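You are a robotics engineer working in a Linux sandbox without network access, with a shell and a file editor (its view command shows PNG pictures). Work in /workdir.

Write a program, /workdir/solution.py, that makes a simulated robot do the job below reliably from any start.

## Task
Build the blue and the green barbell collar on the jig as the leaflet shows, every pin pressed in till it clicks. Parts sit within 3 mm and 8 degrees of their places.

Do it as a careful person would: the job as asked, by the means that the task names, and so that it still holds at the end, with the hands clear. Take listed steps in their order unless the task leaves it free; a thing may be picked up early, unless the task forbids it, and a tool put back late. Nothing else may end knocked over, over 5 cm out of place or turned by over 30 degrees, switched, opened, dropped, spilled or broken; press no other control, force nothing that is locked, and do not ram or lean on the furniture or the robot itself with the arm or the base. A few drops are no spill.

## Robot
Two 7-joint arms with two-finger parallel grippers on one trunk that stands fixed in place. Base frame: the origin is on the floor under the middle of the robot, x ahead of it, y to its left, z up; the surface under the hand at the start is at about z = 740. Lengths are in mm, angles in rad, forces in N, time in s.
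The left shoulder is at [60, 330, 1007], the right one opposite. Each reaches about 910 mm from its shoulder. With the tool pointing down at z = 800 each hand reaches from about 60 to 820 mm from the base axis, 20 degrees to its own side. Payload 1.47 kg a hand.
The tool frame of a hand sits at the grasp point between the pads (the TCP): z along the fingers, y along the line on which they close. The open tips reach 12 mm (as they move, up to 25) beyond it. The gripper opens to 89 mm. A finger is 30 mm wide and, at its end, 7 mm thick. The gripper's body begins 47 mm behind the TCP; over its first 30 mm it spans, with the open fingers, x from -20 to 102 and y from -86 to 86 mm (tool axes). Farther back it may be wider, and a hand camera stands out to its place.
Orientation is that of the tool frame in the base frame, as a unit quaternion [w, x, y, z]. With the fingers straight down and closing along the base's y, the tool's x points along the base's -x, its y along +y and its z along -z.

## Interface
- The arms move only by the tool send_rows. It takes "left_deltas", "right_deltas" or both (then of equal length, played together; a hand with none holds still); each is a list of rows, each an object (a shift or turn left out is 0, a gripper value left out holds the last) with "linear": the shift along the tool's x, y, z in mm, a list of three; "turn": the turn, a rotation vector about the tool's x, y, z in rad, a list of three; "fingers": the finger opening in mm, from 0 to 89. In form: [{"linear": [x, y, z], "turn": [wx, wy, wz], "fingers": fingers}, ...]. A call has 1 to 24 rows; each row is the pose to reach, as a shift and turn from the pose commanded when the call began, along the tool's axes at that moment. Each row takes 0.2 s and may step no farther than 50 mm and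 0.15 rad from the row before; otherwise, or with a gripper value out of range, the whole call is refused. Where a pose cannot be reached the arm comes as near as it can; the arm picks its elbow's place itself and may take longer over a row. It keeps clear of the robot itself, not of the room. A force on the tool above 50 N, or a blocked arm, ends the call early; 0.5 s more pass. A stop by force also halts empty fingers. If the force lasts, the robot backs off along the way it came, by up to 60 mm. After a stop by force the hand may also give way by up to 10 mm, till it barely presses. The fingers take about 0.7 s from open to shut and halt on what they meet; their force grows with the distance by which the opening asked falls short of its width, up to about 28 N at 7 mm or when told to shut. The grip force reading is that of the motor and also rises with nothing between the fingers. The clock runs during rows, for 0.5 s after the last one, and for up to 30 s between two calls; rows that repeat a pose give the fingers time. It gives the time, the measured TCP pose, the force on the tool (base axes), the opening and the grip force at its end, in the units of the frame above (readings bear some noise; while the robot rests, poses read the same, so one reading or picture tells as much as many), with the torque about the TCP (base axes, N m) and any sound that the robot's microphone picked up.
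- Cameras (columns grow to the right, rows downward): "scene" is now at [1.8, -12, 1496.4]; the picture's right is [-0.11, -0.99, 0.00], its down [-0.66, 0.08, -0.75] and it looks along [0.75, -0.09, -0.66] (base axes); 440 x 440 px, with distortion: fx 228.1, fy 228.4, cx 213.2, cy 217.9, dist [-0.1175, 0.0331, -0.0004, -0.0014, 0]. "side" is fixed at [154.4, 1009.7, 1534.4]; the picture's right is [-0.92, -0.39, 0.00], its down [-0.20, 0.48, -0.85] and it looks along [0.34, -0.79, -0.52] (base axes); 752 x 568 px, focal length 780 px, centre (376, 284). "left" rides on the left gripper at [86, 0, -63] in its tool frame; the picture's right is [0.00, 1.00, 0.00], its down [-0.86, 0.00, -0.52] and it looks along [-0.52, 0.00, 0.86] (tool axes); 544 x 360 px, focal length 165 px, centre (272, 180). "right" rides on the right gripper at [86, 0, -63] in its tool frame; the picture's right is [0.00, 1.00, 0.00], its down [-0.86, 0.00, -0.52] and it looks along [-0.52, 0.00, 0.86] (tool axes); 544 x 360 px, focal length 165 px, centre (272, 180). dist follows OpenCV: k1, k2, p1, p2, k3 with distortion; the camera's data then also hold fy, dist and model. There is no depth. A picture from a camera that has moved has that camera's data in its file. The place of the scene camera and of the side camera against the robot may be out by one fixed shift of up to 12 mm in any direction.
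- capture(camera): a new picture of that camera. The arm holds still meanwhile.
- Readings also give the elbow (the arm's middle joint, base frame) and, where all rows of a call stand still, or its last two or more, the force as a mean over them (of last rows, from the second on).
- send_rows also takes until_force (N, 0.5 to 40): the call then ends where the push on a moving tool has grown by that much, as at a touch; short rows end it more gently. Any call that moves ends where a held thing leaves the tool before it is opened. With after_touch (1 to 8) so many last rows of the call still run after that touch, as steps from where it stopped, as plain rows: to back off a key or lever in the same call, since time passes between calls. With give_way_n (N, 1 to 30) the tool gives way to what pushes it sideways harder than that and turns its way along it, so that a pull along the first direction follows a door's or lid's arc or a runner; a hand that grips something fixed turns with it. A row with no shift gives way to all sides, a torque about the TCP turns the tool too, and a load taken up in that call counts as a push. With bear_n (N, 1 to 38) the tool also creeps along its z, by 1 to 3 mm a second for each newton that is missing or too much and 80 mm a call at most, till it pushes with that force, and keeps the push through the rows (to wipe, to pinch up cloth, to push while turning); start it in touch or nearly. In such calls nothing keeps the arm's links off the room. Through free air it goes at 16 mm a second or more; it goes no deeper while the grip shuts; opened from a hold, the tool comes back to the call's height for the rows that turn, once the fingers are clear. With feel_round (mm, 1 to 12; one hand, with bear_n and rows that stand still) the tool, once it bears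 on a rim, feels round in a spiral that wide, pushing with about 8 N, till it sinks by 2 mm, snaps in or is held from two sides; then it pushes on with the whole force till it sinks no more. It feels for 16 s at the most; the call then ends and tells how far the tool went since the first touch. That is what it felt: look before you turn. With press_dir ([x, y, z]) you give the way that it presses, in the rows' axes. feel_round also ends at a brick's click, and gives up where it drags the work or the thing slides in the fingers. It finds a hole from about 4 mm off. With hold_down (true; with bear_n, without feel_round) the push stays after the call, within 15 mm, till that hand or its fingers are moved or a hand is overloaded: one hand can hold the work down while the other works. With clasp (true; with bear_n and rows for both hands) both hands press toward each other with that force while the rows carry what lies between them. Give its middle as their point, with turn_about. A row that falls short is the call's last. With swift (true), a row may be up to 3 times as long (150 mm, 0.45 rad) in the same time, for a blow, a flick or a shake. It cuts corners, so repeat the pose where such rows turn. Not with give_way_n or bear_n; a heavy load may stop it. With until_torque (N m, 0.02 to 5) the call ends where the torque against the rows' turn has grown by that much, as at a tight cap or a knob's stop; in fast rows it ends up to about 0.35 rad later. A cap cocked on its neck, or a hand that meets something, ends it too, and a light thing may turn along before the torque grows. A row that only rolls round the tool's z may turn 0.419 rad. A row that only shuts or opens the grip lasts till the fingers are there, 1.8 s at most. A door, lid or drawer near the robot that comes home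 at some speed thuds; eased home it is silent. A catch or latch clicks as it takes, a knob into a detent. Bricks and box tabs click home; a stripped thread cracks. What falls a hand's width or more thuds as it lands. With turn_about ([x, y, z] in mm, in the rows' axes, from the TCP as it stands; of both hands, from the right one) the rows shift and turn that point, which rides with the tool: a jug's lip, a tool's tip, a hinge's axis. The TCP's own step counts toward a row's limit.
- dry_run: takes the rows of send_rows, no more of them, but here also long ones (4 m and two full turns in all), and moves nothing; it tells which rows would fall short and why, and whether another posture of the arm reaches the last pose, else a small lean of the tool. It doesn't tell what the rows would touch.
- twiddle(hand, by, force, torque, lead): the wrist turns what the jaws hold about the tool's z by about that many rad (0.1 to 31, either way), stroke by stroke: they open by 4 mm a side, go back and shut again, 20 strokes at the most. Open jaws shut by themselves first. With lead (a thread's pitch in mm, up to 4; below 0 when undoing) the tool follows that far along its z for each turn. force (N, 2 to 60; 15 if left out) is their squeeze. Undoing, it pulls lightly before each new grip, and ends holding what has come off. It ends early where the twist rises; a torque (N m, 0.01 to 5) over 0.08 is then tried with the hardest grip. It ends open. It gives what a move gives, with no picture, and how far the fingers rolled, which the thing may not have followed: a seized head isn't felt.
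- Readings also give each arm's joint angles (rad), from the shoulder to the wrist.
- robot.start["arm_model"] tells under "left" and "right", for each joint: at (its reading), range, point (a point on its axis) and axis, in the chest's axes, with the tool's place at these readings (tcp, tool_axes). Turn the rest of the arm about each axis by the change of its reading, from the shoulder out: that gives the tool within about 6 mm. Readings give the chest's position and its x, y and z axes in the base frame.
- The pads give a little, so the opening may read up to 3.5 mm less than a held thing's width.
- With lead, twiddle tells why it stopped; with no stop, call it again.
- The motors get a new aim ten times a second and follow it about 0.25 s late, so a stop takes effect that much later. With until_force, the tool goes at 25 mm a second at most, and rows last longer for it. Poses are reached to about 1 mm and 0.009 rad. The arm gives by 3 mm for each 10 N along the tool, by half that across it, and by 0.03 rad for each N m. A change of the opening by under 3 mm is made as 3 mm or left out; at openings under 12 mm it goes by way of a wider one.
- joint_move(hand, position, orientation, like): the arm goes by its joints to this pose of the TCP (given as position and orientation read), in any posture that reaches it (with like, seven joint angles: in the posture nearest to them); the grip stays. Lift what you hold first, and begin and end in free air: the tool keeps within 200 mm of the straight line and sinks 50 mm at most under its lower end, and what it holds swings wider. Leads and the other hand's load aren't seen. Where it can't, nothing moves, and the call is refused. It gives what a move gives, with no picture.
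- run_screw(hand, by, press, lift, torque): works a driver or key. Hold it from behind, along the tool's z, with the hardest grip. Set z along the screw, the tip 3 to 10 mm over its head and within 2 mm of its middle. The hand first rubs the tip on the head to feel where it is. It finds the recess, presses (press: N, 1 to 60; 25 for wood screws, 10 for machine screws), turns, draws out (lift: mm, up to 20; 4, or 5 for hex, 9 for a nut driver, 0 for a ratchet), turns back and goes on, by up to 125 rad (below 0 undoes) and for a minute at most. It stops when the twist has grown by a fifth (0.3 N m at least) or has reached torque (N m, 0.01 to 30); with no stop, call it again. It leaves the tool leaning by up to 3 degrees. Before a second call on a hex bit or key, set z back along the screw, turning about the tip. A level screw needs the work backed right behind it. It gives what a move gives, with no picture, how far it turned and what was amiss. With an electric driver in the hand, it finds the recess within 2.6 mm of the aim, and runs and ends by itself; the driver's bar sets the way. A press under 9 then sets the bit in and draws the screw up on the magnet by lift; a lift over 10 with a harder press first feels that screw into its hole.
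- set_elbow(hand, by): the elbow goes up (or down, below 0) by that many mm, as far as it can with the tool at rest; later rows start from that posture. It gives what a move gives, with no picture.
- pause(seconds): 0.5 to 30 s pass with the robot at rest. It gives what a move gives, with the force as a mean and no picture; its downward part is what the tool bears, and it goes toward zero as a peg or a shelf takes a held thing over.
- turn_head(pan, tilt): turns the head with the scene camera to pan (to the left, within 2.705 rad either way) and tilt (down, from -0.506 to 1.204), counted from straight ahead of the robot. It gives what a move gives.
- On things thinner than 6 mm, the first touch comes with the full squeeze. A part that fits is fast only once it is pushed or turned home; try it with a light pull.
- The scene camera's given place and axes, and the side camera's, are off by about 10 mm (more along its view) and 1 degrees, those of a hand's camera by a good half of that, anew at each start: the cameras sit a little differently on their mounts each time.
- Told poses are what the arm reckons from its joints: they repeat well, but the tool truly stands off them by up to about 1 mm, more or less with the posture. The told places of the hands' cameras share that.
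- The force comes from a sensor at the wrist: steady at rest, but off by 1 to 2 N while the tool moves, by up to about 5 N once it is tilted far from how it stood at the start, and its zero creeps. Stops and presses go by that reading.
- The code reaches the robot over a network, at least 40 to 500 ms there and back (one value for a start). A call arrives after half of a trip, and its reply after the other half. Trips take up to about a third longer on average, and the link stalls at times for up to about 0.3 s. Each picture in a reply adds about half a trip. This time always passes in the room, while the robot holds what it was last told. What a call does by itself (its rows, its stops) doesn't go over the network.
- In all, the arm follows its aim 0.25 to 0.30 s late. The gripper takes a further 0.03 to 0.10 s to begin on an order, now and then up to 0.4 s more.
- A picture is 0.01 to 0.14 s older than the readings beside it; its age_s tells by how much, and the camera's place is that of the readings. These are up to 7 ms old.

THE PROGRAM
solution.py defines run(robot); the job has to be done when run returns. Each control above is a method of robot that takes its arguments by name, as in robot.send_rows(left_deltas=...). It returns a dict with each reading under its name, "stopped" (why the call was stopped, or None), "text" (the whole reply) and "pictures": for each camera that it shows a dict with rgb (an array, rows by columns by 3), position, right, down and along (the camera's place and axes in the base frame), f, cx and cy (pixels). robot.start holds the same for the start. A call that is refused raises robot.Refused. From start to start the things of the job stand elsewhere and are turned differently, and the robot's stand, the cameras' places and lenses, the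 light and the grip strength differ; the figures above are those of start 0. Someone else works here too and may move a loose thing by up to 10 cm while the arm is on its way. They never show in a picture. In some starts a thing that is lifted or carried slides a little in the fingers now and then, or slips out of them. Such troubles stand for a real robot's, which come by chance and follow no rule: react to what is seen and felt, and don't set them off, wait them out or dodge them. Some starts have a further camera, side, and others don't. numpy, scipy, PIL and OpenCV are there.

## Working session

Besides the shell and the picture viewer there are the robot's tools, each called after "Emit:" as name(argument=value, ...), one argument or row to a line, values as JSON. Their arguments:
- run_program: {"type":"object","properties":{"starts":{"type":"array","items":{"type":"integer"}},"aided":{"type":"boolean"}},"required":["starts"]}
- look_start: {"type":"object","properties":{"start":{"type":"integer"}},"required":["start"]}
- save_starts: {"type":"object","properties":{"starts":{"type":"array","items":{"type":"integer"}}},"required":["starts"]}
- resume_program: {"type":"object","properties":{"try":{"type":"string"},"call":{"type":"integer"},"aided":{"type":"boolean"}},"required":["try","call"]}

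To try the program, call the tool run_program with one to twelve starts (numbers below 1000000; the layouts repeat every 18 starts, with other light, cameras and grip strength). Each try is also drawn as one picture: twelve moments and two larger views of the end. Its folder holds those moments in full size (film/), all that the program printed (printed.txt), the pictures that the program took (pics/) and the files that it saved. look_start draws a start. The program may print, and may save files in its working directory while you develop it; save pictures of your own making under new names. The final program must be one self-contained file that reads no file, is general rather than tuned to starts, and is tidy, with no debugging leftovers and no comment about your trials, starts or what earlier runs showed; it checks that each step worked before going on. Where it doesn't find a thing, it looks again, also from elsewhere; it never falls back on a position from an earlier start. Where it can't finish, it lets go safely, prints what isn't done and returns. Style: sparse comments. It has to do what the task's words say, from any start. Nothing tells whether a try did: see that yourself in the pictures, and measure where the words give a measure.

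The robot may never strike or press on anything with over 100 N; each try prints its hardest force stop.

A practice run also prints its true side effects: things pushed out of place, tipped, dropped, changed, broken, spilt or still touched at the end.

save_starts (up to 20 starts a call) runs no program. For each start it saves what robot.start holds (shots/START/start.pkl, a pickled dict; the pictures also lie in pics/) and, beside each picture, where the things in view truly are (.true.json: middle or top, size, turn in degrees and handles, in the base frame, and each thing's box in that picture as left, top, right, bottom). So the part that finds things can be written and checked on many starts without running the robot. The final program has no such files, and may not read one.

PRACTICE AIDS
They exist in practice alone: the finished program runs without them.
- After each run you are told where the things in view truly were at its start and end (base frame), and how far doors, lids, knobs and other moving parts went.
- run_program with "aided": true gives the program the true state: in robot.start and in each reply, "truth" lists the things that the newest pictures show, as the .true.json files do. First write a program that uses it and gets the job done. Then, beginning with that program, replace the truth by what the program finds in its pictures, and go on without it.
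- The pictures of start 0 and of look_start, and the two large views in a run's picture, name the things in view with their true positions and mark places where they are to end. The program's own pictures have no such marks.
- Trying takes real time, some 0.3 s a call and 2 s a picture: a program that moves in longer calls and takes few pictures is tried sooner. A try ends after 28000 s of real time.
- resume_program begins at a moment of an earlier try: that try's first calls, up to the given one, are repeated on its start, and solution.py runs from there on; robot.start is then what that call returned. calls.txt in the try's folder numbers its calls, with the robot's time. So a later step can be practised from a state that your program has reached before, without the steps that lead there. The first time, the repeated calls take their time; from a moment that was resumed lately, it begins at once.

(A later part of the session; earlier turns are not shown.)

```bash
cd /workdir && cat src/f_bench.py src/h_scout.py
```

```text
# ---------------------------------------------------------------- what is on the table

JAWS = tuple(SLOTS)
KINDS = {'blue': JAWS, 'green': JAWS, 'red': ('lever',)}
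RESTS = {kind: SOLIDS[kind].rests() for kind in JAWS + ('lever', 'pad')}
RESTS['pin'] = [shift(5.97 * Z) @ turn(rad(-84) * Y)]
ON_LEVEL, FREE = (20, 20, 1e-3, 1e-5, 1e-5, .5), (10, 10, 10, .3, .3, .3)


class Bench:
    """The table with the jig, the rack, the leaflet, the loose parts and the fitted ones."""
    SIDES, FRONT, BACK = 430, -275, 305
    LEAN = turn(rad(60) * X)

    def __init__(self, jig_pose):
        self.jig = Thing('jig', 'grey', jig_pose)
        self.rack = Thing('rack', 'wood', jig_pose @ shift((0, -188, -PLATE)))
        self.leaflet, self.floor, self.loose, self.fitted = None, None, [], []
        self.hints = defaultdict(list)  # for each colour, places where a part may lie

    @property
    def table(self):
        return self.jig.pose[2, 3] - PLATE

    @property
    def things(self):
        return [thing for thing in (self.jig, self.rack, self.leaflet) if thing] + self.loose + self.fitted

    def spot(self, x, y):
        """A point on the table, given in the jig's axes."""
        return moved(self.jig.pose, np.array([x, y, -PLATE]))

    def inset(self, points):
        """How far the points are from the table's edges."""
        x, y, _ = np.moveaxis(moved(inv(self.jig.pose), points), -1, 0)
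        return np.minimum(self.SIDES - abs(x), np.minimum(y - self.FRONT, self.BACK - y))

    def behind_jig(self, point):
        x, y, _ = moved(inv(self.jig.pose), point)
        return abs(x) < 170 and y > 50

    def ground(self):
        """Heights to keep above: the table, whatever stands beside it, and the wall behind."""
        key = self.leaflet is None, round(self.table, 1)
        if self.floor is None or self.floor[0] != key:
            x, y = (start + np.arange(count, dtype=np.float32) for start, count in zip(Relief.CORNER, Relief.SIZE))
            aside, away = (a * x[:, None] + b * y + c for a, b, _, c in inv(self.jig.pose)[:2])
            beside = abs(aside) > self.SIDES + 30
            slope = ((away - 62) * 1.75).clip(0, 280) * (beside | (abs(aside) < 300) & key[0])
            heights = np.maximum.reduce([slope, 70 * beside, 700 * (away > self.BACK + 15)])
            self.floor = key, np.float32(self.table + heights)
        return self.floor[1]

    def relief(self, *left_out):
        return Relief(self.ground(), [thing for thing in self.things if thing not in left_out])

    def find_leaflet(self, views):
        row = Thing('leaflet row', 'motley', None)
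        stances = [self.jig.pose @ flat(0, 0, -PLATE, rad(degrees)) @ self.LEAN for degrees in range(-8, 9, 2)]
        _, row.pose = max((match(views, EdgeCue(), row.solid, stances, self.spot(*place), 24, 3)[0]
                           for place in lattice(range(-120, 121, 40), (105, 145, 185))), key=lambda found: found[0])
        share, count = fit_pose(row, views, [self.jig], (6, 4, 3, 2), ON_LEVEL)
        LOG('leaflet', share, count, (inv(self.jig.pose) @ row.pose)[:3, 3], bearing((inv(self.jig.pose) @ row.pose)[:3, 0]))
        if share > .4:
            self.leaflet = Thing('leaflet', 'motley', row.pose)

    def patches(self, view, colour):
        """Places on the table where the view shows that colour and no known thing accounts for it, with their areas."""
        known = [thing for thing in self.things if thing.colour == colour or thing.kind == 'leaflet']
        mask = np.uint8(view.material(colour) > .5) & ~view.cover(known, 4) & ~view.gripper_mask()
        _, _, stats, centres = cv2.connectedComponentsWithStats(cv2.morphologyEx(mask, cv2.MORPH_OPEN, round_kernel(1)))
        for pixels, centre in zip(stats[1:, 4], centres[1:]):
            spot = view.ray_to(centre, self.table + 15)
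            distance = norm(spot - view.camera[:3, 3])
            if self.inset(spot) > -12 and distance < 480 and pixels * (distance / view.focal) ** 2 > 200:
                yield pixels, spot

    def best_views(self, views, spot, radius, count=3):
        """The views that show most of the surroundings of the spot, from nearest."""
        ring = spot + radius * RING
        worth = [view.sees(ring, view.cover([self.leaflet] if self.leaflet else [], 0)) ** 2 / norm(spot - view.camera[:3, 3]) for view in views]
        return [views[k] for k in np.argsort(worth)[::-1][:count] if worth[k] > .3 * max(worth)]

    def agreement(self, thing, view):
        """How well the thing's outline fits the patches of its colour, and in how many pixels it shows."""
        like, free = view.material(thing.colour), ~view.taken([other for other in self.things if other is not thing])
        core, wider = view.cover([thing], 0) > 0, view.cover([thing], 4) > 0
        inside, around = like[core & free], like[wider & ~core & free]
        return inside.sum() / max(len(inside), 30) - around.sum() / max(len(around), 30), len(inside)

    def worth(self, thing, views):
        """How well the thing's edges and its colour fit the views, each of which may be out by a millimetre or two."""
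        scores = []
        for view in views:
            seen = Thing(thing.kind, thing.colour, thing.pose)
            share, _ = fit_pose(seen, [view], self.things, (3, 2), (1, 1, 1, 1e-5, 1e-5, 1e-5))
            agreement, area = self.agreement(seen, view)
            scores.append((share * agreement, area + 1))
        worths, areas = np.array(scores).T
        return worths @ areas / areas.sum() - 2 * max(0, thing.overlap(self.things) - .03)

    def best_fit(self, views, colour, poses, spot, leeway, count, spread):
        """Tries parts in these (kind, pose)s at any yaw near the spot, and fits the likeliest. Returns worth and part."""
        cue, guesses, fits = OutlineCue(colour, views, self.things), [], []
        for kind, pose in poses:
            stances = [turn(rad(degrees) * Z) @ pose for degrees in range(0, 360, 12)]
            guesses += [(score, Thing(kind, colour, found)) for score, found in match(views, cue, SOLIDS[kind], stances, spot, leeway)[:2]]
        for _, thing in sorted(guesses, key=lambda guess: -guess[0])[:count]:
            fit_pose(thing, views, self.things, (6, 5, 4, 3, 2, 2), spread)
            fits.append((self.worth(thing, views), thing))
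        return max(fits, key=lambda fit: fit[0])

    def identify(self, views, spot, colour):
        """The part of that colour that stands upright on the table at the spot, if one fits there."""
        poses = [(kind, shift(self.table * Z)) for kind in KINDS[colour]]
        worth, thing = self.best_fit(self.best_views(views, spot, 35), colour, poses, spot, 36, 4, ON_LEVEL)
        LOG('   worth', worth)
        return thing if worth > .4 else None

    def clumps(self, views, colour, centre, half, cell):
        """The middles of what the views agree to be of that colour and is not yet known, the largest first."""
        steps, relief = np.arange(-half, half + 1, cell), self.relief()
        cells = np.r_[centre[:2], self.table] + lattice(steps, steps, np.arange(2, 76, cell))
        cells = cells[(cells[:, 2] > relief.fine[relief.cells(cells)]) & (self.inset(cells) > 0)]
        likes, known = [], [thing for thing in self.things if thing.colour in (colour, 'motley')]
        for view in views:
            pixels, like = view.project(cells), view.material(colour) * ~view.taken(known)
            beyond = np.c_[cast(view.camera[:3, 3], cells, self.table * Z, 1), cells[:, 2]]
            likes.append(view.shows(pixels) * (self.inset(beyond) > 0) * like[indices(pixels.clip(0, view.size - 1))])
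        likely = np.sum(likes, 0) > 1.3
        cells, votes = cells[likely], np.zeros(likely.sum())
        for view, like in zip(views, likes):
            seen = view.in_sight(cells, self.things, 2)
            votes[seen] += (4 * like[likely][seen] - 3) / norm(cells[seen] - view.camera[:3, 3], axis=1) ** 2
        cells, middles = cells[votes > 0], []
        mass = cell ** 3 * np.exp((relief.fine[relief.cells(cells)] - cells[:, 2]) / 25)
        while mass.sum() > 600 and len(middles) < 3:
            density = cv2.GaussianBlur(scatter((cells - centre)[:, :2] / cell, mass, len(steps) // 2 + 2), (0, 0), 12 / cell)
            peak = centre[:2] + cell * (np.array(np.unravel_index(density.argmax(), density.shape)) - len(density) // 2)
            near = mass * (norm(cells[:, :2] - peak, axis=1) < (28 if colour == 'black' else 55))
            if near.sum() < 600:
                break
            middles.append(near @ cells / near.sum())
            LOG('   clump', middles[-1], near.sum())
            mass = mass - near
        return middles

    def identify_fallen(self, views, middle, kind, colour):
        """The part that has about this middle in these close views, flat on any of its sides or leaning on something."""
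        solid, relief = SOLIDS[kind], self.relief()
        level = np.median(relief.fine[relief.cells(middle + 5 * RING)])
        resting = [(kind, shift(level * Z) @ rest) for rest in RESTS[kind]]
        best = self.best_fit(views, colour, resting, middle, 24, 6, (20, 20, 1.5, 1e-5, 1e-5, .5))
        LOG('   resting', best[0], best[1].middle, best[1].pose[2, :3], SHOW(views[0], [best[1]], 'rest'))
        for count in (0, 90):
            if best[0] < .7 - .15 * bool(count):
                leaning = [(kind, shift(middle - 3 * Z) @ turn(swing(down, -Z)) @ shift(-solid.middle)) for down in directions(count)]
                worth, thing = self.best_fit(views, colour, leaning or resting, middle, 20, 12, FREE)
                LOG('   leaning', worth, thing.middle, thing.pose[2, :3], SHOW(views[0], [thing], 'lean'))
                best = max(best, (worth - .06, thing), key=lambda fit: fit[0])
        return best

    def discover(self, views):
        """Adds the coloured parts that the views show and that are not yet known."""
        for colour in KINDS:
            tried = []
            while True:
                patches = [patch for view in views for patch in self.patches(view, colour)
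                           if all(norm(patch[1] - spot) > 25 for spot in tried)]
                if not patches:
                    break
                tried.append(max(patches, key=lambda patch: patch[0])[1])
                thing = self.identify(views, tried[-1], colour)
                LOG('patch', colour, tried[-1], thing and (thing.kind, thing.pose[2, 2].round(1)))
                if thing:
                    self.loose.append(thing)

    def glints(self, views, raised=False):
        """Places where the views agree on something small and colourless that is not yet known, the clearest first.

        They lie on the table, or else raised on the jig and the rack."""
        bases, cells, total, places = [self.jig, self.rack] * raised, square(self.spot(0, 0), 450, 2), 0, []
        relief = Relief(np.full(Relief.SIZE, self.table, np.float32), bases)
        cells[..., 2] = relief.fine[relief.cells(cells)] + 4
        for view in views:
            free = 1 - view.clutter(self.things, bases, 3)
            layers, known = view.resample(np.dstack([view.material('steel') * free, free]), cells)
            total = total + layers * (known * (200 / norm(cells - view.camera[:3, 3], axis=2)) ** 3)[..., None]
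        within = cells[..., 2] > self.table + 8 if raised else self.inset(cells) > 4
        peaks = cv2.GaussianBlur(np.float32(total[..., 0] / (total[..., 1] + .08) * within), (0, 0), 3.5)
        while peaks.max() > .3:
            places.append((peaks.max(), cells[np.unravel_index(peaks.argmax(), peaks.shape)]))
            peaks[norm(cells - places[-1][1], axis=2) < 28] = 0
        return places

    def fit_pin(self, views, spot, lies, bases, spread):
        """Tries a pin near the spot at these heights and slopes, at any yaw. Returns worth and pin."""
        solid, relief, guesses = SOLIDS['pin'], self.relief(), [(0, None)]
        stances = [flat(0, 0, level, rad(degrees)) @ turn(slope * Y) @ RESTS['pin'][0]
                   for level, slope in lies for degrees in range(0, 360, 8)]
        found = match(views, DetailCue(views, self.things, bases), solid, stances, spot, 34, 1)
        found = [guess for guess in found if not bases or abs(relief.above(moved(guess[1], solid.hull), 0)) < 3]
        reverse = [guess for guess in found if guess[1][:3, 2] @ found[0][1][:3, 2] < -.8]
        for score, pose in found[:2] + reverse[:1]:
            pin = Thing('pin', 'steel', pose)
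            fit_pose(pin, views, self.things, (3, 2, 2), spread)
            share, count = support(pin, views, self.things)
            flaws = 2 * pin.overlap(self.things) + max(0, .8 - grain(pin, views)) * (.3 + .7 * bool(bases))
            guesses.append((3 * score + share * min(1, count / (80 * len(views))) - flaws, pin))
        worth, pin = max(guesses, key=lambda guess: guess[0])
        if pin: LOG('pin', spot, [round(guess[0], 2) for guess in guesses[1:]], pin.middle, SHOW(views[0], [pin], 'pin'), len(lies))
        return worth - .1 * bool(bases), pin

    def identify_pin(self, views, spot, thorough):
        """The likeliest pin near the spot in these close views, and its worth: on the table, on something or leaning."""
        relief, bases = self.relief(), [self.jig, self.rack]
        heights = relief.fine[relief.cells(square(spot, 24, 3))].clip(max=self.table + 45)
        levels, areas = np.unique(heights.round(), return_counts=True)
        best = self.fit_pin(views, spot, [(self.table, 0)], [], (2, 2, 1e-3, 1e-5, 1e-5, .1))
        for lies, spread in (([(level, 0) for level in levels[(areas > 30) & (levels > self.table + 5)]], (2, 2, .5, .01, .01, .1)),
                             (lattice(np.arange(levels[0] + 2, levels[-1], 6), (-.6, -.3, .3, .6)), (2, 2, 2, .1, .1, .1))):
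            if thorough and best[0] < 1 and len(lies):
                best = max(best, self.fit_pin(views, spot, lies, bases, spread), key=lambda fit: fit[0])
        return best

    def refresh(self, view):
        """Forgets the coloured parts that have left their places in the view, and adds those that have turned up."""
        for thing in [thing for thing in self.loose if thing.colour in KINDS]:
            hidden = view.cover([other for other in self.things[1:] if other is not thing and other.middle[2] > thing.middle[2] - 8], 0)
            if norm(thing.middle - view.camera[:3, 3]) < 300 and view.sees(moved(thing.pose, thing.solid.skin[::9]), hidden) > .6:
                if self.agreement(thing, view)[0] < .3:
                    LOG('gone', thing.kind, thing.middle, self.agreement(thing, view), SHOW(view, [thing], 'gone'))
                    self.loose.remove(thing)
        self.discover([view])

    def anchor(self, view, load):
        """Corrects the view's place by what it shows of the jig and of the parts on it."""
        def put(slip):
            view.slip = slip.copy()
        near = [thing for thing in self.fitted if thing.kind in JAWS and norm(thing.middle - view.camera[:3, 3]) < 220]
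        return adjust(put, (1.5, 1.5, 1), [(view, thing) for thing in [self.jig] + near], self.things + load, (4, 3, 2, 2))


# ---------------------------------------------------------------- the job

# Where a camera looks (to its own side and ahead of the jig's middle), from how far, and its yaw and pitch in degrees.
JIG_VIEWS = ((60, -70, 250, 40, 0), (70, -40, 200, 110, 20), (0, -110, 220, 180, -10), (40, -130, 200, 250, 20),
             (20, -60, 210, 320, 0), (70, -10, 170, 260, 10), (60, -100, 200, 100, -15))
TABLE_VIEWS = ((80, 60, 230, 35, 5), (290, 110, 230, 35, 0), (310, -40, 210, 60, 15), (290, -190, 210, 60, 15),
               (80, -220, 210, 60, 15))


def count_near(place, places, within=15):
    return sum(bool(norm((place - other)[:2]) < within) for other in places)


class Scout:
    """Moves the hands over the table and finds out what lies where."""

    def __init__(self, robot):
        self.link = Link(robot)
        self.arms = [Arm(self.link, side) for side in ('left', 'right')]
        self.bench, self.last, self.looks, self.tries, self.drops = None, None, [], [], []

    @staticmethod
    def outline(arm, gaps):
        """Points on the hand with these openings, and on the thing that it holds, which may slide a little."""
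        points = [BODY] + [finger_points(gap)[::3] for gap in gaps]
        for tilt in (-.14, .14) if arm.load else ():
            slid = about(18 * Z, np.r_[3 * Z, tilt * Y]) @ arm.held
            points.append(moved(slid, arm.load.solid.points[::4]))
        return np.vstack(points)

    def way_through(self, arm, poses, gaps):
        """Stances that take the hand over the table through the poses."""
        chain, relief, points = arm.stances(poses), self.bench.relief(), self.outline(arm, gaps)
        return chain[:1] + [stance for leg in zip(chain, chain[1:])
                            for stance in relief.route(arm, leg, points, self.bench.table + 36)[1:]]

    @staticmethod
    def follow(arm, way, fingers, rest):
        for leg, (start, end) in enumerate(zip(way, way[1:]), 2):
            if leg == len(way) or norm((end - start) * (1, 1, 1, 50, 50, 50)) > 1:
                arm.run([start, end], fingers if leg > 2 else None, rest * (leg == len(way)), 35 if arm.load else 45)

    def park(self, arm):
        """Takes the hand out of the way and gives the arm its usual posture."""
        if not arm.waits:
            with contextlib.suppress(Setback):
                self.follow(arm, self.way_through(arm, [arm.waiting], [arm.gap]), None, 0)
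            if arm.pose[2, 3] > self.bench.table + 110:
                arm.unfold()

    def can_reach(self, arm, poses, gaps, sink=0):
        """Whether the arm can go through the poses and then that far down, if need be from its usual posture."""
        self.park(self.arms[arm is self.arms[0]])
        for _ in range(2):
            way = self.way_through(arm, poses, gaps)
            if arm.reaches(way + [way[-1] - np.r_[sink * Z, 0 * Z]]):
                return True
            if arm.waits:
                break
            self.park(arm)
        return False

    def travel(self, arm, pose, fingers=None, rest=0, sink=0):
        """Takes the hand to the pose; where that lies among things, it feels its way down."""
        gaps = [arm.gap] + [fingers] * (fingers is not None)
        if not self.can_reach(arm, [pose], gaps, sink):
            raise OutOfReach(f'the {arm.side} arm does not reach there')
        depth = max(0, 3 - self.bench.relief().above(moved(pose, self.outline(arm, gaps[-1:]))))
        self.follow(arm, self.way_through(arm, [shift(depth * Z) @ pose], gaps), fingers, rest)
        if depth and arm.run(arm.stances([pose]), rest=rest, stride=5, until_force=5):
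            raise Setback('the hand met something')

    def look_at(self, arm, target, distance, yaw, pitch):
        """A view of the target from about that side (0 degrees: from the shoulder), if the arm can take one."""
        relief, options = self.bench.relief(), []
        for farther, tilt, swerve in lattice((0, 15, 35, 60), (0, 8, -8, 16, -16, 28, -28), (0, 25, -25, 60, -60)):
            pose = gaze(target, distance + farther, rad(bearing(target - arm.shoulder) + arm.sign * (yaw + swerve)), rad(pitch + tilt))
            options.append((farther / 25 + abs(tilt) / 8 + abs(swerve) / 25 + arm.strain(pose), pose))
        poses = (pose for cost, pose in sorted(options, key=lambda option: option[0])
                 if cost < np.inf and relief.above(moved(pose, np.vstack([BODY, finger_points(89)]))) > 16)
        for pose in itertools.islice(poses, 0, 30, 6):
            with contextlib.suppress(Setback):
                self.travel(arm, pose, 89, rest=2)
                return [arm.look()]
        return []

    def tour(self, arm, stops):
        return [view for x, y, *sight in stops for view in self.look_at(arm, self.bench.spot(-arm.sign * x, y), *sight)]

    def find_jig(self):
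        """Finds the jig in the first pictures, or else in others from high above the table. Returns the first views."""
        views = [View(arm, self.link.readings['pictures'][arm.side], arm.gap) for arm in self.arms]
        for arm in self.arms[::-1]:
            arm.unfold()
        stances = [flat(0, 0, 740 + PLATE, rad(degrees - 90)) for degrees in range(-21, 22, 3)]
        for arm, yaw in [*itertools.product(self.arms, (60, 150)), (None, None)]:
            found = [match([view], EdgeCue(), SOLIDS['jig'], stances, np.array([600, -50]), 250, 4)[0] for view in views]
            score, pose = max(found, key=lambda guess: guess[0])
            LOG('jig', score)
            if score > .33:
                self.bench = Bench(pose)
                return views[:2]
            if arm:
                arm.move(flat(440, arm.sign * 90, 1040, rad(arm.sign * yaw)) @ DOWN, rest=2)
                views.append(arm.look())
                arm.move(arm.waiting)
        raise Deadlock('the jig is nowhere to be seen')

    def calibrate(self, arm):
        for swerve in (0, 25, -25):
            jig, rack = self.bench.jig.pose, self.bench.rack.pose
            views = self.tour(arm, [(x, y, distance, yaw + swerve, pitch) for x, y, distance, yaw, pitch in JIG_VIEWS])
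            with contextlib.suppress(Setback):
                if len(views) > 3:
                    self.find_mount(arm, views)
                    return views
            arm.mount, self.bench.jig.pose, self.bench.rack.pose = CAMERA, jig, rack
        raise Deadlock(f'the {arm.side} camera could not be calibrated')

    def find_mount(self, arm, views):
        """Finds how the camera sits on the hand, from views of the jig and a touch of its boss."""
        bench = self.bench
        jig, rack, trials = bench.jig, bench.rack, []
        for height in range(-20, 21, 5):
            arm.mount = shift(height * Z) @ CAMERA
            found = [match([view], EdgeCue(), jig.solid, [jig.pose], jig.middle, 45, 3)[0] for view in views]
            trials.append((sum(score for score, _ in found), height, found))
        _, height, found = max(trials)
        system = np.vstack([np.c_[np.eye(2), -view.tool[:2, :2]] for view in views])
        x, y, *sideways = np.linalg.lstsq(system, np.concatenate([pose[:2, 3] for _, pose in found]))[0]
        arm.mount, step = shift((*sideways, height)) @ CAMERA, shift((x - jig.pose[0, 3], y - jig.pose[1, 3], 0))
        jig.pose, rack.pose = step @ jig.pose, step @ rack.pose
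        self.fit_mount(arm, views, 5, (8, 8, 6, 4, 3, 2))
        boss = moved(jig.pose, np.array([-arm.sign * 70, 0, BOSS_TOP + fingertip(0) + 8]))
        pose = flat(*boss, rad(bearing(boss - arm.shoulder) + 180)) @ DOWN
        self.travel(arm, pose, 0)
        arm.settle(pose, .6)
        left = arm.feel(-16 * Z, 4, 2)
        LOG('touch', arm.side, left, jig.pose[:3, 3], arm.pose[:3, 3])
        error = arm.pose[2, 3] - fingertip(0) - BOSS_TOP - jig.pose[2, 3]
        arm.move(shift(20 * Z) @ arm.pose)
        jig.pose, rack.pose = shift(error * Z) @ jig.pose, shift(error * Z) @ rack.pose
        self.fit_mount(arm, views, 1e-3, (4, 3, 2, 2))

    def fit_mount(self, arm, views, height_spread, reaches):
        jig, rack = self.bench.jig, self.bench.rack
        mount, jig_pose, rack_pose = arm.mount, jig.pose, rack.pose

        def put(numbers):
            arm.mount = mount @ about(0 * X, numbers[:6])
            jig.pose = jig_pose @ flat(*numbers[6:10])
            rack.pose = rack_pose @ flat(*numbers[10:12], numbers[8], numbers[12])
        spread = [8, 8, 8, .02, .02, .02, 10, 10, height_spread, .05, 10, 10, .05]
        share, _ = adjust(put, spread, list(itertools.product(views, (jig, rack))), [jig, rack], reaches)
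        LOG('mount', arm.side, share, arm.mount[:3, 3] - CAMERA[:3, 3], jig.pose[:3, 3])
        if share < .5:
            raise Setback('the views do not fit the jig')

    def prepare(self):
        """Finds the jig, calibrates both cameras on it and surveys the table."""
        views = self.find_jig()
        bench, places = self.bench, []
        for arm in self.arms:
            views += self.calibrate(arm) + self.tour(arm, TABLE_VIEWS)
            places.append(bench.jig.pose[:3, 3])
        self.arms[0].offset = places[1] - places[0]
        bench.find_leaflet(views[:2] + [bench.best_views(views[2:], bench.spot(x, 130), 60, 1)[0] for x in (-110, 110)])
        bench.loose += [Thing('pad', 'black', bench.rack.pose @ shift(((k - 2.5) * PITCH, -.6, 0))) for k in range(6)]
        bench.discover(views)
        views += [view for arm in self.arms[::-1] for view in self.tour(arm, [(75, 75, 150, 180, 0)])]
        bench.hints['steel'] = [spot for clearness, spot in bench.glints(views)[:10] if clearness > .45]

    # ------------------------------------------------------------ finding a part

    def nearest_arm(self, point):
        return min(self.arms, key=lambda arm: norm(point - arm.shoulder) + 60 * arm.waits)

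    def close_up(self, spot, task, doubt):
        """Looks closely at a place where one of the task's parts may lie, and notes what is there.

        What is unclear or lies aside gets a look of its own. The greater the doubt, the less clear a part need be."""
        bench, arm, hints = self.bench, self.nearest_arm(spot), self.bench.hints[task.colour]
        hints[:] = [hint for hint in hints if norm((hint - spot)[:2]) >= 30]
        swerve = 115 * count_near(spot, self.looks)
        self.looks.append(spot)
        if task.kind == 'pin':
            views = [view for yaw in (60, 170) for view in self.look_at(arm, spot, 100, yaw + swerve, 0)]
            bench.loose = [thing for thing in bench.loose if thing.kind != 'pin' or norm(thing.middle - spot) > 40]
            for count in range(3 * bool(views)):
                worth, pin = bench.identify_pin(views, spot, count == 0 and (doubt > .06 or count_near(spot, self.drops, 250)))
                if worth < .93 - doubt:
                    if worth > .72 and count == 0 and count_near(pin.middle, self.looks) < 2:
                        hints.append(pin.middle)
                    break
                bench.loose.append(pin)
                if norm((pin.middle - spot)[:2]) > 18:
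                    hints.insert(0, pin.middle)
            return
        views = [view for yaw in (50, 170, 290) for view in self.look_at(arm, spot, 120, yaw + swerve / 2, -12)]
        for middle in bench.clumps(views, task.colour, spot, 120, 3):
            worth, thing = bench.identify_fallen(views, middle, task.kind, task.colour) if norm((middle - spot)[:2]) < 30 else (.3, None)
            if thing and worth > .45 - doubt:
                bench.loose.append(thing)
                hints.clear()
                return
            if worth > .25 and count_near(middle, self.looks) < 1 + bool(thing):
                hints.append(middle)

    def search(self, task, round_):
        """Looks for the task's part: first near where one was last, then all over the table, then from other sides."""
        bench, nearby, self.looks = self.bench, round_ == 0 and self.last is not None, []
        if nearby:
            arm = self.nearest_arm(self.last)
            views = [view for yaw in (50, 180, 300) for view in self.look_at(arm, np.r_[self.last[:2], bench.table], 230, yaw, 0)]
        else:
            stops = [(x, y, distance, yaw + 120 * (round_ > 1), pitch) for x, y, distance, yaw, pitch in TABLE_VIEWS + JIG_VIEWS[1:4]]
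            views = [view for arm in sorted(self.arms, key=lambda arm: arm.waits) for view in self.tour(arm, stops)]
        if task.kind != 'pin':
            if round_ > 1:
                bench.loose = [thing for thing in bench.loose if thing.colour != task.colour]
            bench.hints[task.colour] = bench.clumps(views, task.colour, self.last if nearby else bench.spot(0, 0), 440 - 160 * nearby, 5)
            return
        raised = [glint for glint in bench.glints(views, True) if round_ > 1 or count_near(glint[1], self.drops, 250)]
        glints = bench.glints(views)[:8] + raised[:5]
        LOG('glints', [(round(float(c), 2), spot.round()) for c, spot in glints])
        known = bench.hints['steel'] * nearby
        bench.hints['steel'] = [spot for clearness, spot in sorted(glints, key=lambda glint: -glint[0])
                                if clearness > .55 - .1 * round_ and not count_near(spot, known, 25)] + known

    def nearest_part(self, task, wanted, doubt=0):
        """The nearest of the task's parts in a wanted place, if the hints lead to one."""
        for _ in range(20):
            things = [thing for thing in self.bench.loose if (thing.kind, thing.colour) == (task.kind, task.colour) and wanted(thing.middle)]
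            thing = min(things, key=lambda thing: norm(thing.middle - task.goals[0][:3, 3]), default=None)
            hints = [hint for hint in self.bench.hints[task.colour] if wanted(hint)]
            if thing and task.kind == 'pin':
                hints = [hint for hint in hints if norm(hint - thing.middle) < 1]
            if not hints:
                break
            self.close_up(hints[0], task, doubt)
        return thing

    def find(self, task):
        """One of the task's parts. Where it has been tried for in vain, it is tried again only after a search."""
        for round_ in range(4):
            if round_:
                self.search(task, round_ - 1)
            if thing := self.nearest_part(task, lambda place: count_near(place, self.tries, 8) < 3 + 3 * round_, .04 * round_):
                return thing
        raise Deadlock('no part for it is in sight and in reach')
```

```bash
cd /workdir && cat src/c_vision.py
```

```text
# ---------------------------------------------------------------- pictures

CAMERA = frame(np.array([(0, 1, 0), (-.85586, 0, -.51721), (-.51721, 0, .85586)]).T, (86.15, 0, -62.7))
FINGER_PROFILE = ([(-.6, 1), (8.5, 1), (8.5, -19), (-.6, -19)], [(-.6, -17), (15, -17), (19, -41), (-.6, -41)],
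                  [(2, -38), (22, -36), (40, -58), (42, -75), (2, -55)])
RAY = np.r_[0:10:.7, 10:130:1.6]


def fingertip(gap):
    """How far the fingertips reach beyond the TCP."""
    return np.sqrt(55 ** 2 - (35.465 - (89 - gap) / 2) ** 2) - 29.84


def square(centre, half, cell):
    """A level grid of points, with rows along x and columns along y."""
    steps = np.arange(-int(half / cell), int(half / cell) + 1) * cell
    return centre + lattice(steps, steps, [0]).reshape(len(steps), -1, 3)


def indices(pixels):
    return tuple(np.int32(np.round(pixels[:, ::-1])).T)


class View:
    """A picture from a hand camera. 'slip' corrects the place that the arm reckoned."""

    def __init__(self, arm, picture, gap):
        left, _, right = np.linalg.svd(np.array([picture[axis] for axis in ('right', 'down', 'along')]).T)
        self.told = frame(left @ right, picture['position']) @ inv(CAMERA)
        self.arm, self.gap, self.slip = arm, gap, np.zeros(3)
        self.focal, self.centre = picture['f'], np.array([picture['cx'], picture['cy']]) - .5
        self.image = cv2.GaussianBlur(np.float32(picture['rgb']), (0, 0), .6)
        self.size = np.array(self.image.shape[1::-1])
        self.maps, self.masked = {}, (None, None)

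    @property
    def tool(self):
        return shift(self.slip + self.arm.offset) @ self.told

    @property
    def camera(self):
        return self.tool @ self.arm.mount

    def pixels(self, points):
        return self.centre + self.focal * points[..., :2] / np.maximum(points[..., 2:], 1)

    def project(self, points):
        return self.pixels(moved(inv(self.camera), points))

    def shows(self, pixels, border=2):
        return ((pixels > border) & (pixels < self.size - 1 - border)).all(-1)

    def ray_to(self, pixel, level):
        """The point at that height which the pixel shows."""
        camera = self.camera
        ray = camera[:3, :3] @ np.r_[pixel - self.centre, self.focal]
        return camera[:3, 3] + ray * (level - camera[2, 3]) / min(ray[2], -1)

    def sees(self, points, hidden=None):
        """The share of the points that lie in the picture, and neither behind the gripper nor in the hidden part."""
        pixels = self.project(points)
        free = self.gripper_mask() == 0 if hidden is None else (self.gripper_mask() | hidden) == 0
        return free[indices(pixels[self.shows(pixels)])].sum() / len(points)

    def stamp(self, clouds):
        mask = np.zeros(self.image.shape[:2], np.uint8)
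        for pixels in map(self.project, clouds):
            mask[indices(pixels[self.shows(pixels, -.4)])] = 1
        return mask

    def cover(self, things, margin):
        """The pixels that the things take up."""
        mask = self.stamp(moved(thing.pose, thing.solid.skin) for thing in things)
        return cv2.dilate(cv2.morphologyEx(mask, cv2.MORPH_CLOSE, round_kernel(3)), round_kernel(margin))

    def clutter(self, things, bases, margin):
        """The pixels that the things take up, but of the bases among them only those on their edges."""
        edges = self.stamp(moved(base.pose, self.trace(base, [], 0)[0]) for base in bases)
        return self.cover([thing for thing in things if thing not in bases], margin) | cv2.dilate(edges, round_kernel(2))

    def taken(self, things):
        """The pixels that show the gripper or, by their place and colour, one of the things."""
        mask = self.gripper_mask() > 0
        for colour in {thing.colour for thing in things} - {'grey'}:
            place = self.cover([thing for thing in things if thing.colour == colour], 2) > 0
            mask |= place & (colour in ('motley', 'steel') or self.material(colour) > .3)
        return mask

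    def gripper_mask(self):
        if self.masked[0] is self.arm.mount:
            return self.masked[1]
        mask, tip, half = np.zeros(self.image.shape[:2], np.uint8), fingertip(self.gap), self.gap / 2
        blocks = [lattice((-38, 39), (-55, 55), (-53, -75))]
        for side in (-1, 1):
            links = [[(half + y, tip + z) for y, z in outline] for outline in FINGER_PROFILE]
            links.append([(half + 2, tip - 42), (half + 40, tip - 58), (48, -88), (10, -76)])
            blocks += [np.array([(x, side * y, z) for x in (-wide, wide) for y, z in link])
                       for link, wide in zip(links, (17, 17, 20, 21))]
        for block in blocks:
            outline = self.pixels(moved(inv(self.arm.mount), block)).clip(-3000, 3000)
            cv2.fillConvexPoly(mask, cv2.convexHull(np.int32(np.round(outline))), 1)
        self.masked = self.arm.mount, mask
        return mask

    def in_sight(self, points, things, border):
        """The indices of the points that neither the gripper nor the things hide."""
        eye, pixels = self.camera[:3, 3], self.project(points)
        keep = np.nonzero(self.shows(pixels, border))[0]
        keep = keep[(self.gripper_mask()[indices(pixels[keep])] == 0) | (moved(inv(self.tool), points[keep])[:, 0] > 18)]
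        for thing in dict.fromkeys(things):
            start, towards = points[keep], unit(eye - points[keep])
            along = np.sum((thing.middle - start) * towards, 1).clip(0, RAY[-1])
            near = norm(start + towards * along[:, None] - thing.middle, axis=1) < thing.solid.radius
            rays = start[near, None] + towards[near, None] * RAY[:, None]
            near[near] = thing.solid.holds(moved(inv(thing.pose), rays)).any(1)
            keep = keep[~near]
        return keep

    def trace(self, thing, others, border):
        """The thing's edge points (in its own frame) that the camera can see, their pixels and the normals there."""
        points, runs, clear = thing.solid.edges_from(moved(inv(thing.pose), self.camera[:3, 3]))
        keep = self.in_sight(moved(thing.pose, clear), [thing] + others, border)
        pixels, ahead = (self.project(moved(thing.pose, points[keep] + step * runs[keep])) for step in (0, .1))
        return points[keep], pixels, unit(ahead - pixels)[:, ::-1] * (1, -1)

    def sample(self, thing, others, colour):
        """How much each pixel in which the thing should show looks like that material."""
        points = moved(thing.pose, thing.solid.skin[::2])
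        points = points + 1.5 * unit(self.camera[:3, 3] - points)
        pixels = self.project(points[self.in_sight(points, [thing] + others, 2)])
        return self.material(colour)[indices(np.unique(np.round(pixels), axis=0))]

    def find_steps(self, pixels, normals, reach):
        """How far along each normal the picture has an edge, and a weight for its contrast."""
        way = np.arange(-reach - 1, reach + 1.01, .5)
        line = pixels[:, None] + normals[:, None] * way[:, None]
        aside = .7 * normals[:, None, ::-1] * (1, -1)
        profile = sum(cv2.remap(self.image, np.float32(line + s * aside), None, cv2.INTER_CUBIC) for s in (-1, 1)) / 2
        slope = norm(profile[:, 2:] - profile[:, :-2], axis=2)
        before, here, after, way = slope[:, :-2], slope[:, 1:-1], slope[:, 2:], way[2:-2]
        score = np.where((here > before) & (here >= after), here ** .6 * np.exp(-(way / reach) ** 2), 0)
        best = np.arange(len(score)), score.argmax(1)
        before, here, after = before[best], here[best], after[best]
        offset = way[best[1]] + .25 * (before - after) / np.minimum(before - 2 * here + after, -1e-6)
        found = (score[best] > 0) & (here > 2)
        return np.where(found, offset, reach), np.where(found, np.minimum(here / 12, 1), 0)

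    def material(self, colour):
        """For each pixel, from 0 to 1, how much it looks like that material."""
        if not self.maps:
            pixels = self.image[self.gripper_mask() == 0][::7]
            light = pixels.mean(1)
            grey = pixels[(np.ptp(pixels, axis=1) < .4 * light) & (light >= np.percentile(light, 60))]
            white = np.median(grey if len(grey) > 100 else pixels, 0) + 1
            red, green, blue = cv2.split(np.float32(self.image / white))

            def over(a, b, low, high):
                return (((a - b) / (a + b + .06) - low) / (high - low)).clip(0, 1)
            maps = {'blue': over(blue, red, .08, .17) * over(blue, green, .03, .08),
                    'green': over(green, red, .06, .13) * over(green, blue, .02, .06),
                    'red': over(red, green, .09, .18) * over(blue - .25 * green, green - .25 * red, -.06, 0),
                    'wood': over(red, blue, .08, .18) * over(green, blue, .02, .07) * over(green, red, -.3, -.22)}
            plain, bright = 1 - sum(maps.values()).clip(0, 1), np.maximum(np.maximum(red, green), blue)
            maps['black'] = plain * over(1, bright, .44, .53)
            light = np.uint8(self.image.mean(2).clip(0, 255))
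            level = np.float32(cv2.medianBlur(light, 27))
            maps['steel'] = plain * (cv2.GaussianBlur(abs(light - level), (0, 0), 1) / (level + 30) / .06 - .4).clip(0, 1)
            self.maps = {name: np.uint8(255 * like) for name, like in maps.items()}
        return self.maps[colour] / np.float32(255)

    def resample(self, image, cells):
        """What an image shows at a grid of points, and which of them show."""
        pixels = np.float32(self.project(cells).clip(-9, 9999))
        known = cv2.remap(1 - self.gripper_mask(), pixels, None, cv2.INTER_NEAREST)
        return cv2.remap(image, pixels, None, cv2.INTER_LINEAR), known


def adjust(put, spread, pairs, scene, reaches):
    """Fits the numbers that put() applies, with their expected spread, so that each (view, thing) pair's
    edges lie on the picture's. Returns the share of edge points that agree, and their count."""
    numbers, prior = np.zeros(len(spread)), np.array(spread, float) ** -2
    share = count = 0
    for reach in reaches:
        put(numbers)
        found = []
        for view, thing in pairs:
            points, pixels, normals = view.trace(thing, scene, reach + 3)
            if len(points) > 3:
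                found.append((view, thing, points, pixels, normals) + view.find_steps(pixels, normals, reach))
        if not found:
            return 0, 0
        offsets, weights = (np.concatenate([item[k] for item in found]) for k in (5, 6))
        slopes = np.zeros((len(offsets), len(numbers)))
        for k, probe in enumerate(np.eye(len(numbers)) * 1e-4):
            put(numbers + probe)
            slopes[:, k] = np.concatenate([np.sum((view.project(moved(thing.pose, points)) - pixels) * normals, 1)
                                           for view, thing, points, pixels, normals, _, _ in found]) / 1e-4
        step = 0 * numbers
        for width in np.array([3, 3, 2, 1, 1, 1]) * max(.3, .15 * reach):
            weighted = slopes.T * weights / (1 + ((offsets - slopes @ step) / width) ** 2)
            step = np.linalg.solve(weighted @ slopes + np.diag(prior), weighted @ offsets - prior * numbers)
        numbers += step
        share, count = np.mean((abs(offsets - slopes @ step) < .7) & (weights > 0)), len(offsets)
    put(numbers)
    return share, count


def fit_pose(thing, views, scene, reaches, spread):
    """Moves the thing onto its edges in the views, by shifts and turns that have this spread."""
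    start, middle = thing.pose, thing.middle

    def put(motion):
        thing.pose = about(middle, motion) @ start
    return adjust(put, spread, [(view, thing) for view in views], scene, reaches)


def support(thing, views, scene):
    """The share of the thing's visible edge points that lie on a clear edge in the views, and their count."""
    hits = [np.zeros(0)]
    for view in views:
        points, pixels, normals = view.trace(thing, scene, 5)
        if len(points):
            offsets, weights = view.find_steps(pixels, normals, 2)
            hits.append(weights * (abs(offsets) < .8))
    hits = np.concatenate(hits)
    return hits.sum() / max(len(hits), 20), len(hits)


def grain(pin, views):
    """Near 1 where the pictures are as even along the pin's shank as turned steel is."""
    strip, change = lattice(np.arange(-26, -2.9, .5), np.arange(-3.5, 3.6, .5)).reshape(-1, 15, 2), np.zeros(2)
    for view in views:
        axes = np.array([pin.pose[:3, 2], unit(np.cross(pin.pose[:3, 2], view.camera[:3, 3] - pin.middle))])
        light, _ = view.resample(np.log(view.image.mean(2) + 10), pin.pose[:3, 3] + strip @ axes)
        change += [np.mean(np.diff(light, axis=axis) ** 2) for axis in (0, 1)]
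    return (change[1] - change[0]) / (change.sum() + 1e-9)


def cast(eye, points, spot, cell):
    """Where the rays from the eye through the points meet the spot's level, in cells from the spot."""
    hits = eye + (points - eye) * ((eye[2] - spot[2]) / np.maximum(eye[2] - points[:, 2], 20))[:, None]
    return (hits - spot)[:, :2] / cell


def scatter(cells, values, size):
    grid = np.zeros((2 * size + 1, 2 * size + 1) + values.shape[1:], np.float32)
    keep = (abs(cells) < size).all(1)
    np.add.at(grid, tuple(np.int32(np.round(cells[keep] + size)).T), values[keep])
    return grid


def doubled(vectors):
    """Directions with their angle doubled, so that opposite ones agree."""
    x, y = np.moveaxis(unit(vectors), -1, 0)
    return np.stack([x * x - y * y, 2 * x * y], -1)


class OutlineCue:
    """Matches a shape's outline with the patches of one material, heeding nothing of the other things."""

    def __init__(self, colour, views, others):
        self.images = {view: np.float32((2 * view.material(colour) - 1) * ~view.taken(others)) for view in views}

    def ground(self, view, cells):
        return view.resample(self.images[view], cells)[0]

    def stencil(self, eye, solid, pose, spot, cell, limit):
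        cells = cast(eye, moved(pose, solid.skin), spot, cell)
        size = min(limit, int(abs(cells).max()) + 5)
        inside = np.zeros((2 * size + 1, 2 * size + 1), np.uint8)
        inside[tuple(np.int32(np.round(cells.clip(-size, size) + size)).T)] = 1
        inside = cv2.morphologyEx(inside, cv2.MORPH_CLOSE, round_kernel(1))
        around = cv2.dilate(inside, round_kernel(3)) - inside
        return np.float32(inside / inside.sum() - around / max(around.sum(), 1)) / 2


class EdgeCue:
    """Matches the directions of a shape's edges with those in the picture."""

    def slopes(self, view, cells):
        light, known = view.resample(np.log(view.image.mean(2) + 10), cells)
        return np.dstack([cv2.Sobel(light, -1, 0, 1), cv2.Sobel(light, -1, 1, 0)]) / 8, known

    def ground(self, view, cells):
        slope, known = self.slopes(view, cells)
        weight = np.tanh(norm(slope, axis=2) / .03) ** 2 * cv2.erode(known, round_kernel(2))
        return cv2.GaussianBlur(np.float32(doubled(slope) * weight[..., None]), (0, 0), .7)

    def stencil(self, eye, solid, pose, spot, cell, limit):
        points, runs, _ = solid.edges_from(moved(inv(pose), eye))
        cells = cast(eye, moved(pose, points), spot, cell)
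        ways = cast(eye, moved(pose, points + .1 * runs), spot, cell) - cells
        return scatter(cells, -doubled(ways) / len(cells), min(limit, int(abs(cells).max()) + 2))


class DetailCue(EdgeCue):
    """Matches the edges of a small thing, heeding neither soft shadows nor the edges of the other things."""

    def __init__(self, views, others, bases):
        self.free = {view: 1 - view.clutter(others, bases, 0) for view in views}

    def slopes(self, view, cells):
        slope, known = super().slopes(view, cells)
        known &= view.resample(self.free[view], cells)[0]
        return slope - cv2.GaussianBlur(slope * known[..., None], (0, 0), 3), known

    def ground(self, view, cells):
        directions = super().ground(view, cells)
        return directions - cv2.GaussianBlur(directions, (0, 0), 7)


def match(views, cue, solid, stances, centre, leeway, cell=2.0):
    """Slides the solid in each stance over the ground near the centre: (score, pose), the best first."""
    results, grounds = [], {}
    slack, limit = int(leeway / cell), int(2 * solid.radius / cell) + 6
    for stance in stances:
        middle = moved(stance, solid.middle)
        spot = np.r_[centre[:2], round(middle[2])]
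        if spot[2] not in grounds:
            grounds[spot[2]] = [cue.ground(view, square(spot, (slack + limit + .5) * cell, cell)) for view in views]
        pose, scores = shift((spot - middle) * (1, 1, 0)) @ stance, 0
        for view, ground in zip(views, grounds[spot[2]]):
            stencil = cue.stencil(view.camera[:3, 3], solid, pose, spot, cell, limit)
            window = slice(limit - len(stencil) // 2, 2 * slack + limit + len(stencil) // 2 + 1)
            scores = scores + cv2.matchTemplate(ground[window, window], stencil, cv2.TM_CCORR) / len(views)
        best = np.array(np.unravel_index(scores.argmax(), scores.shape))
        results.append((float(scores.max()), shift(np.r_[(best - slack) * cell, 0]) @ pose))
    return sorted(results, key=lambda result: -result[0])
```

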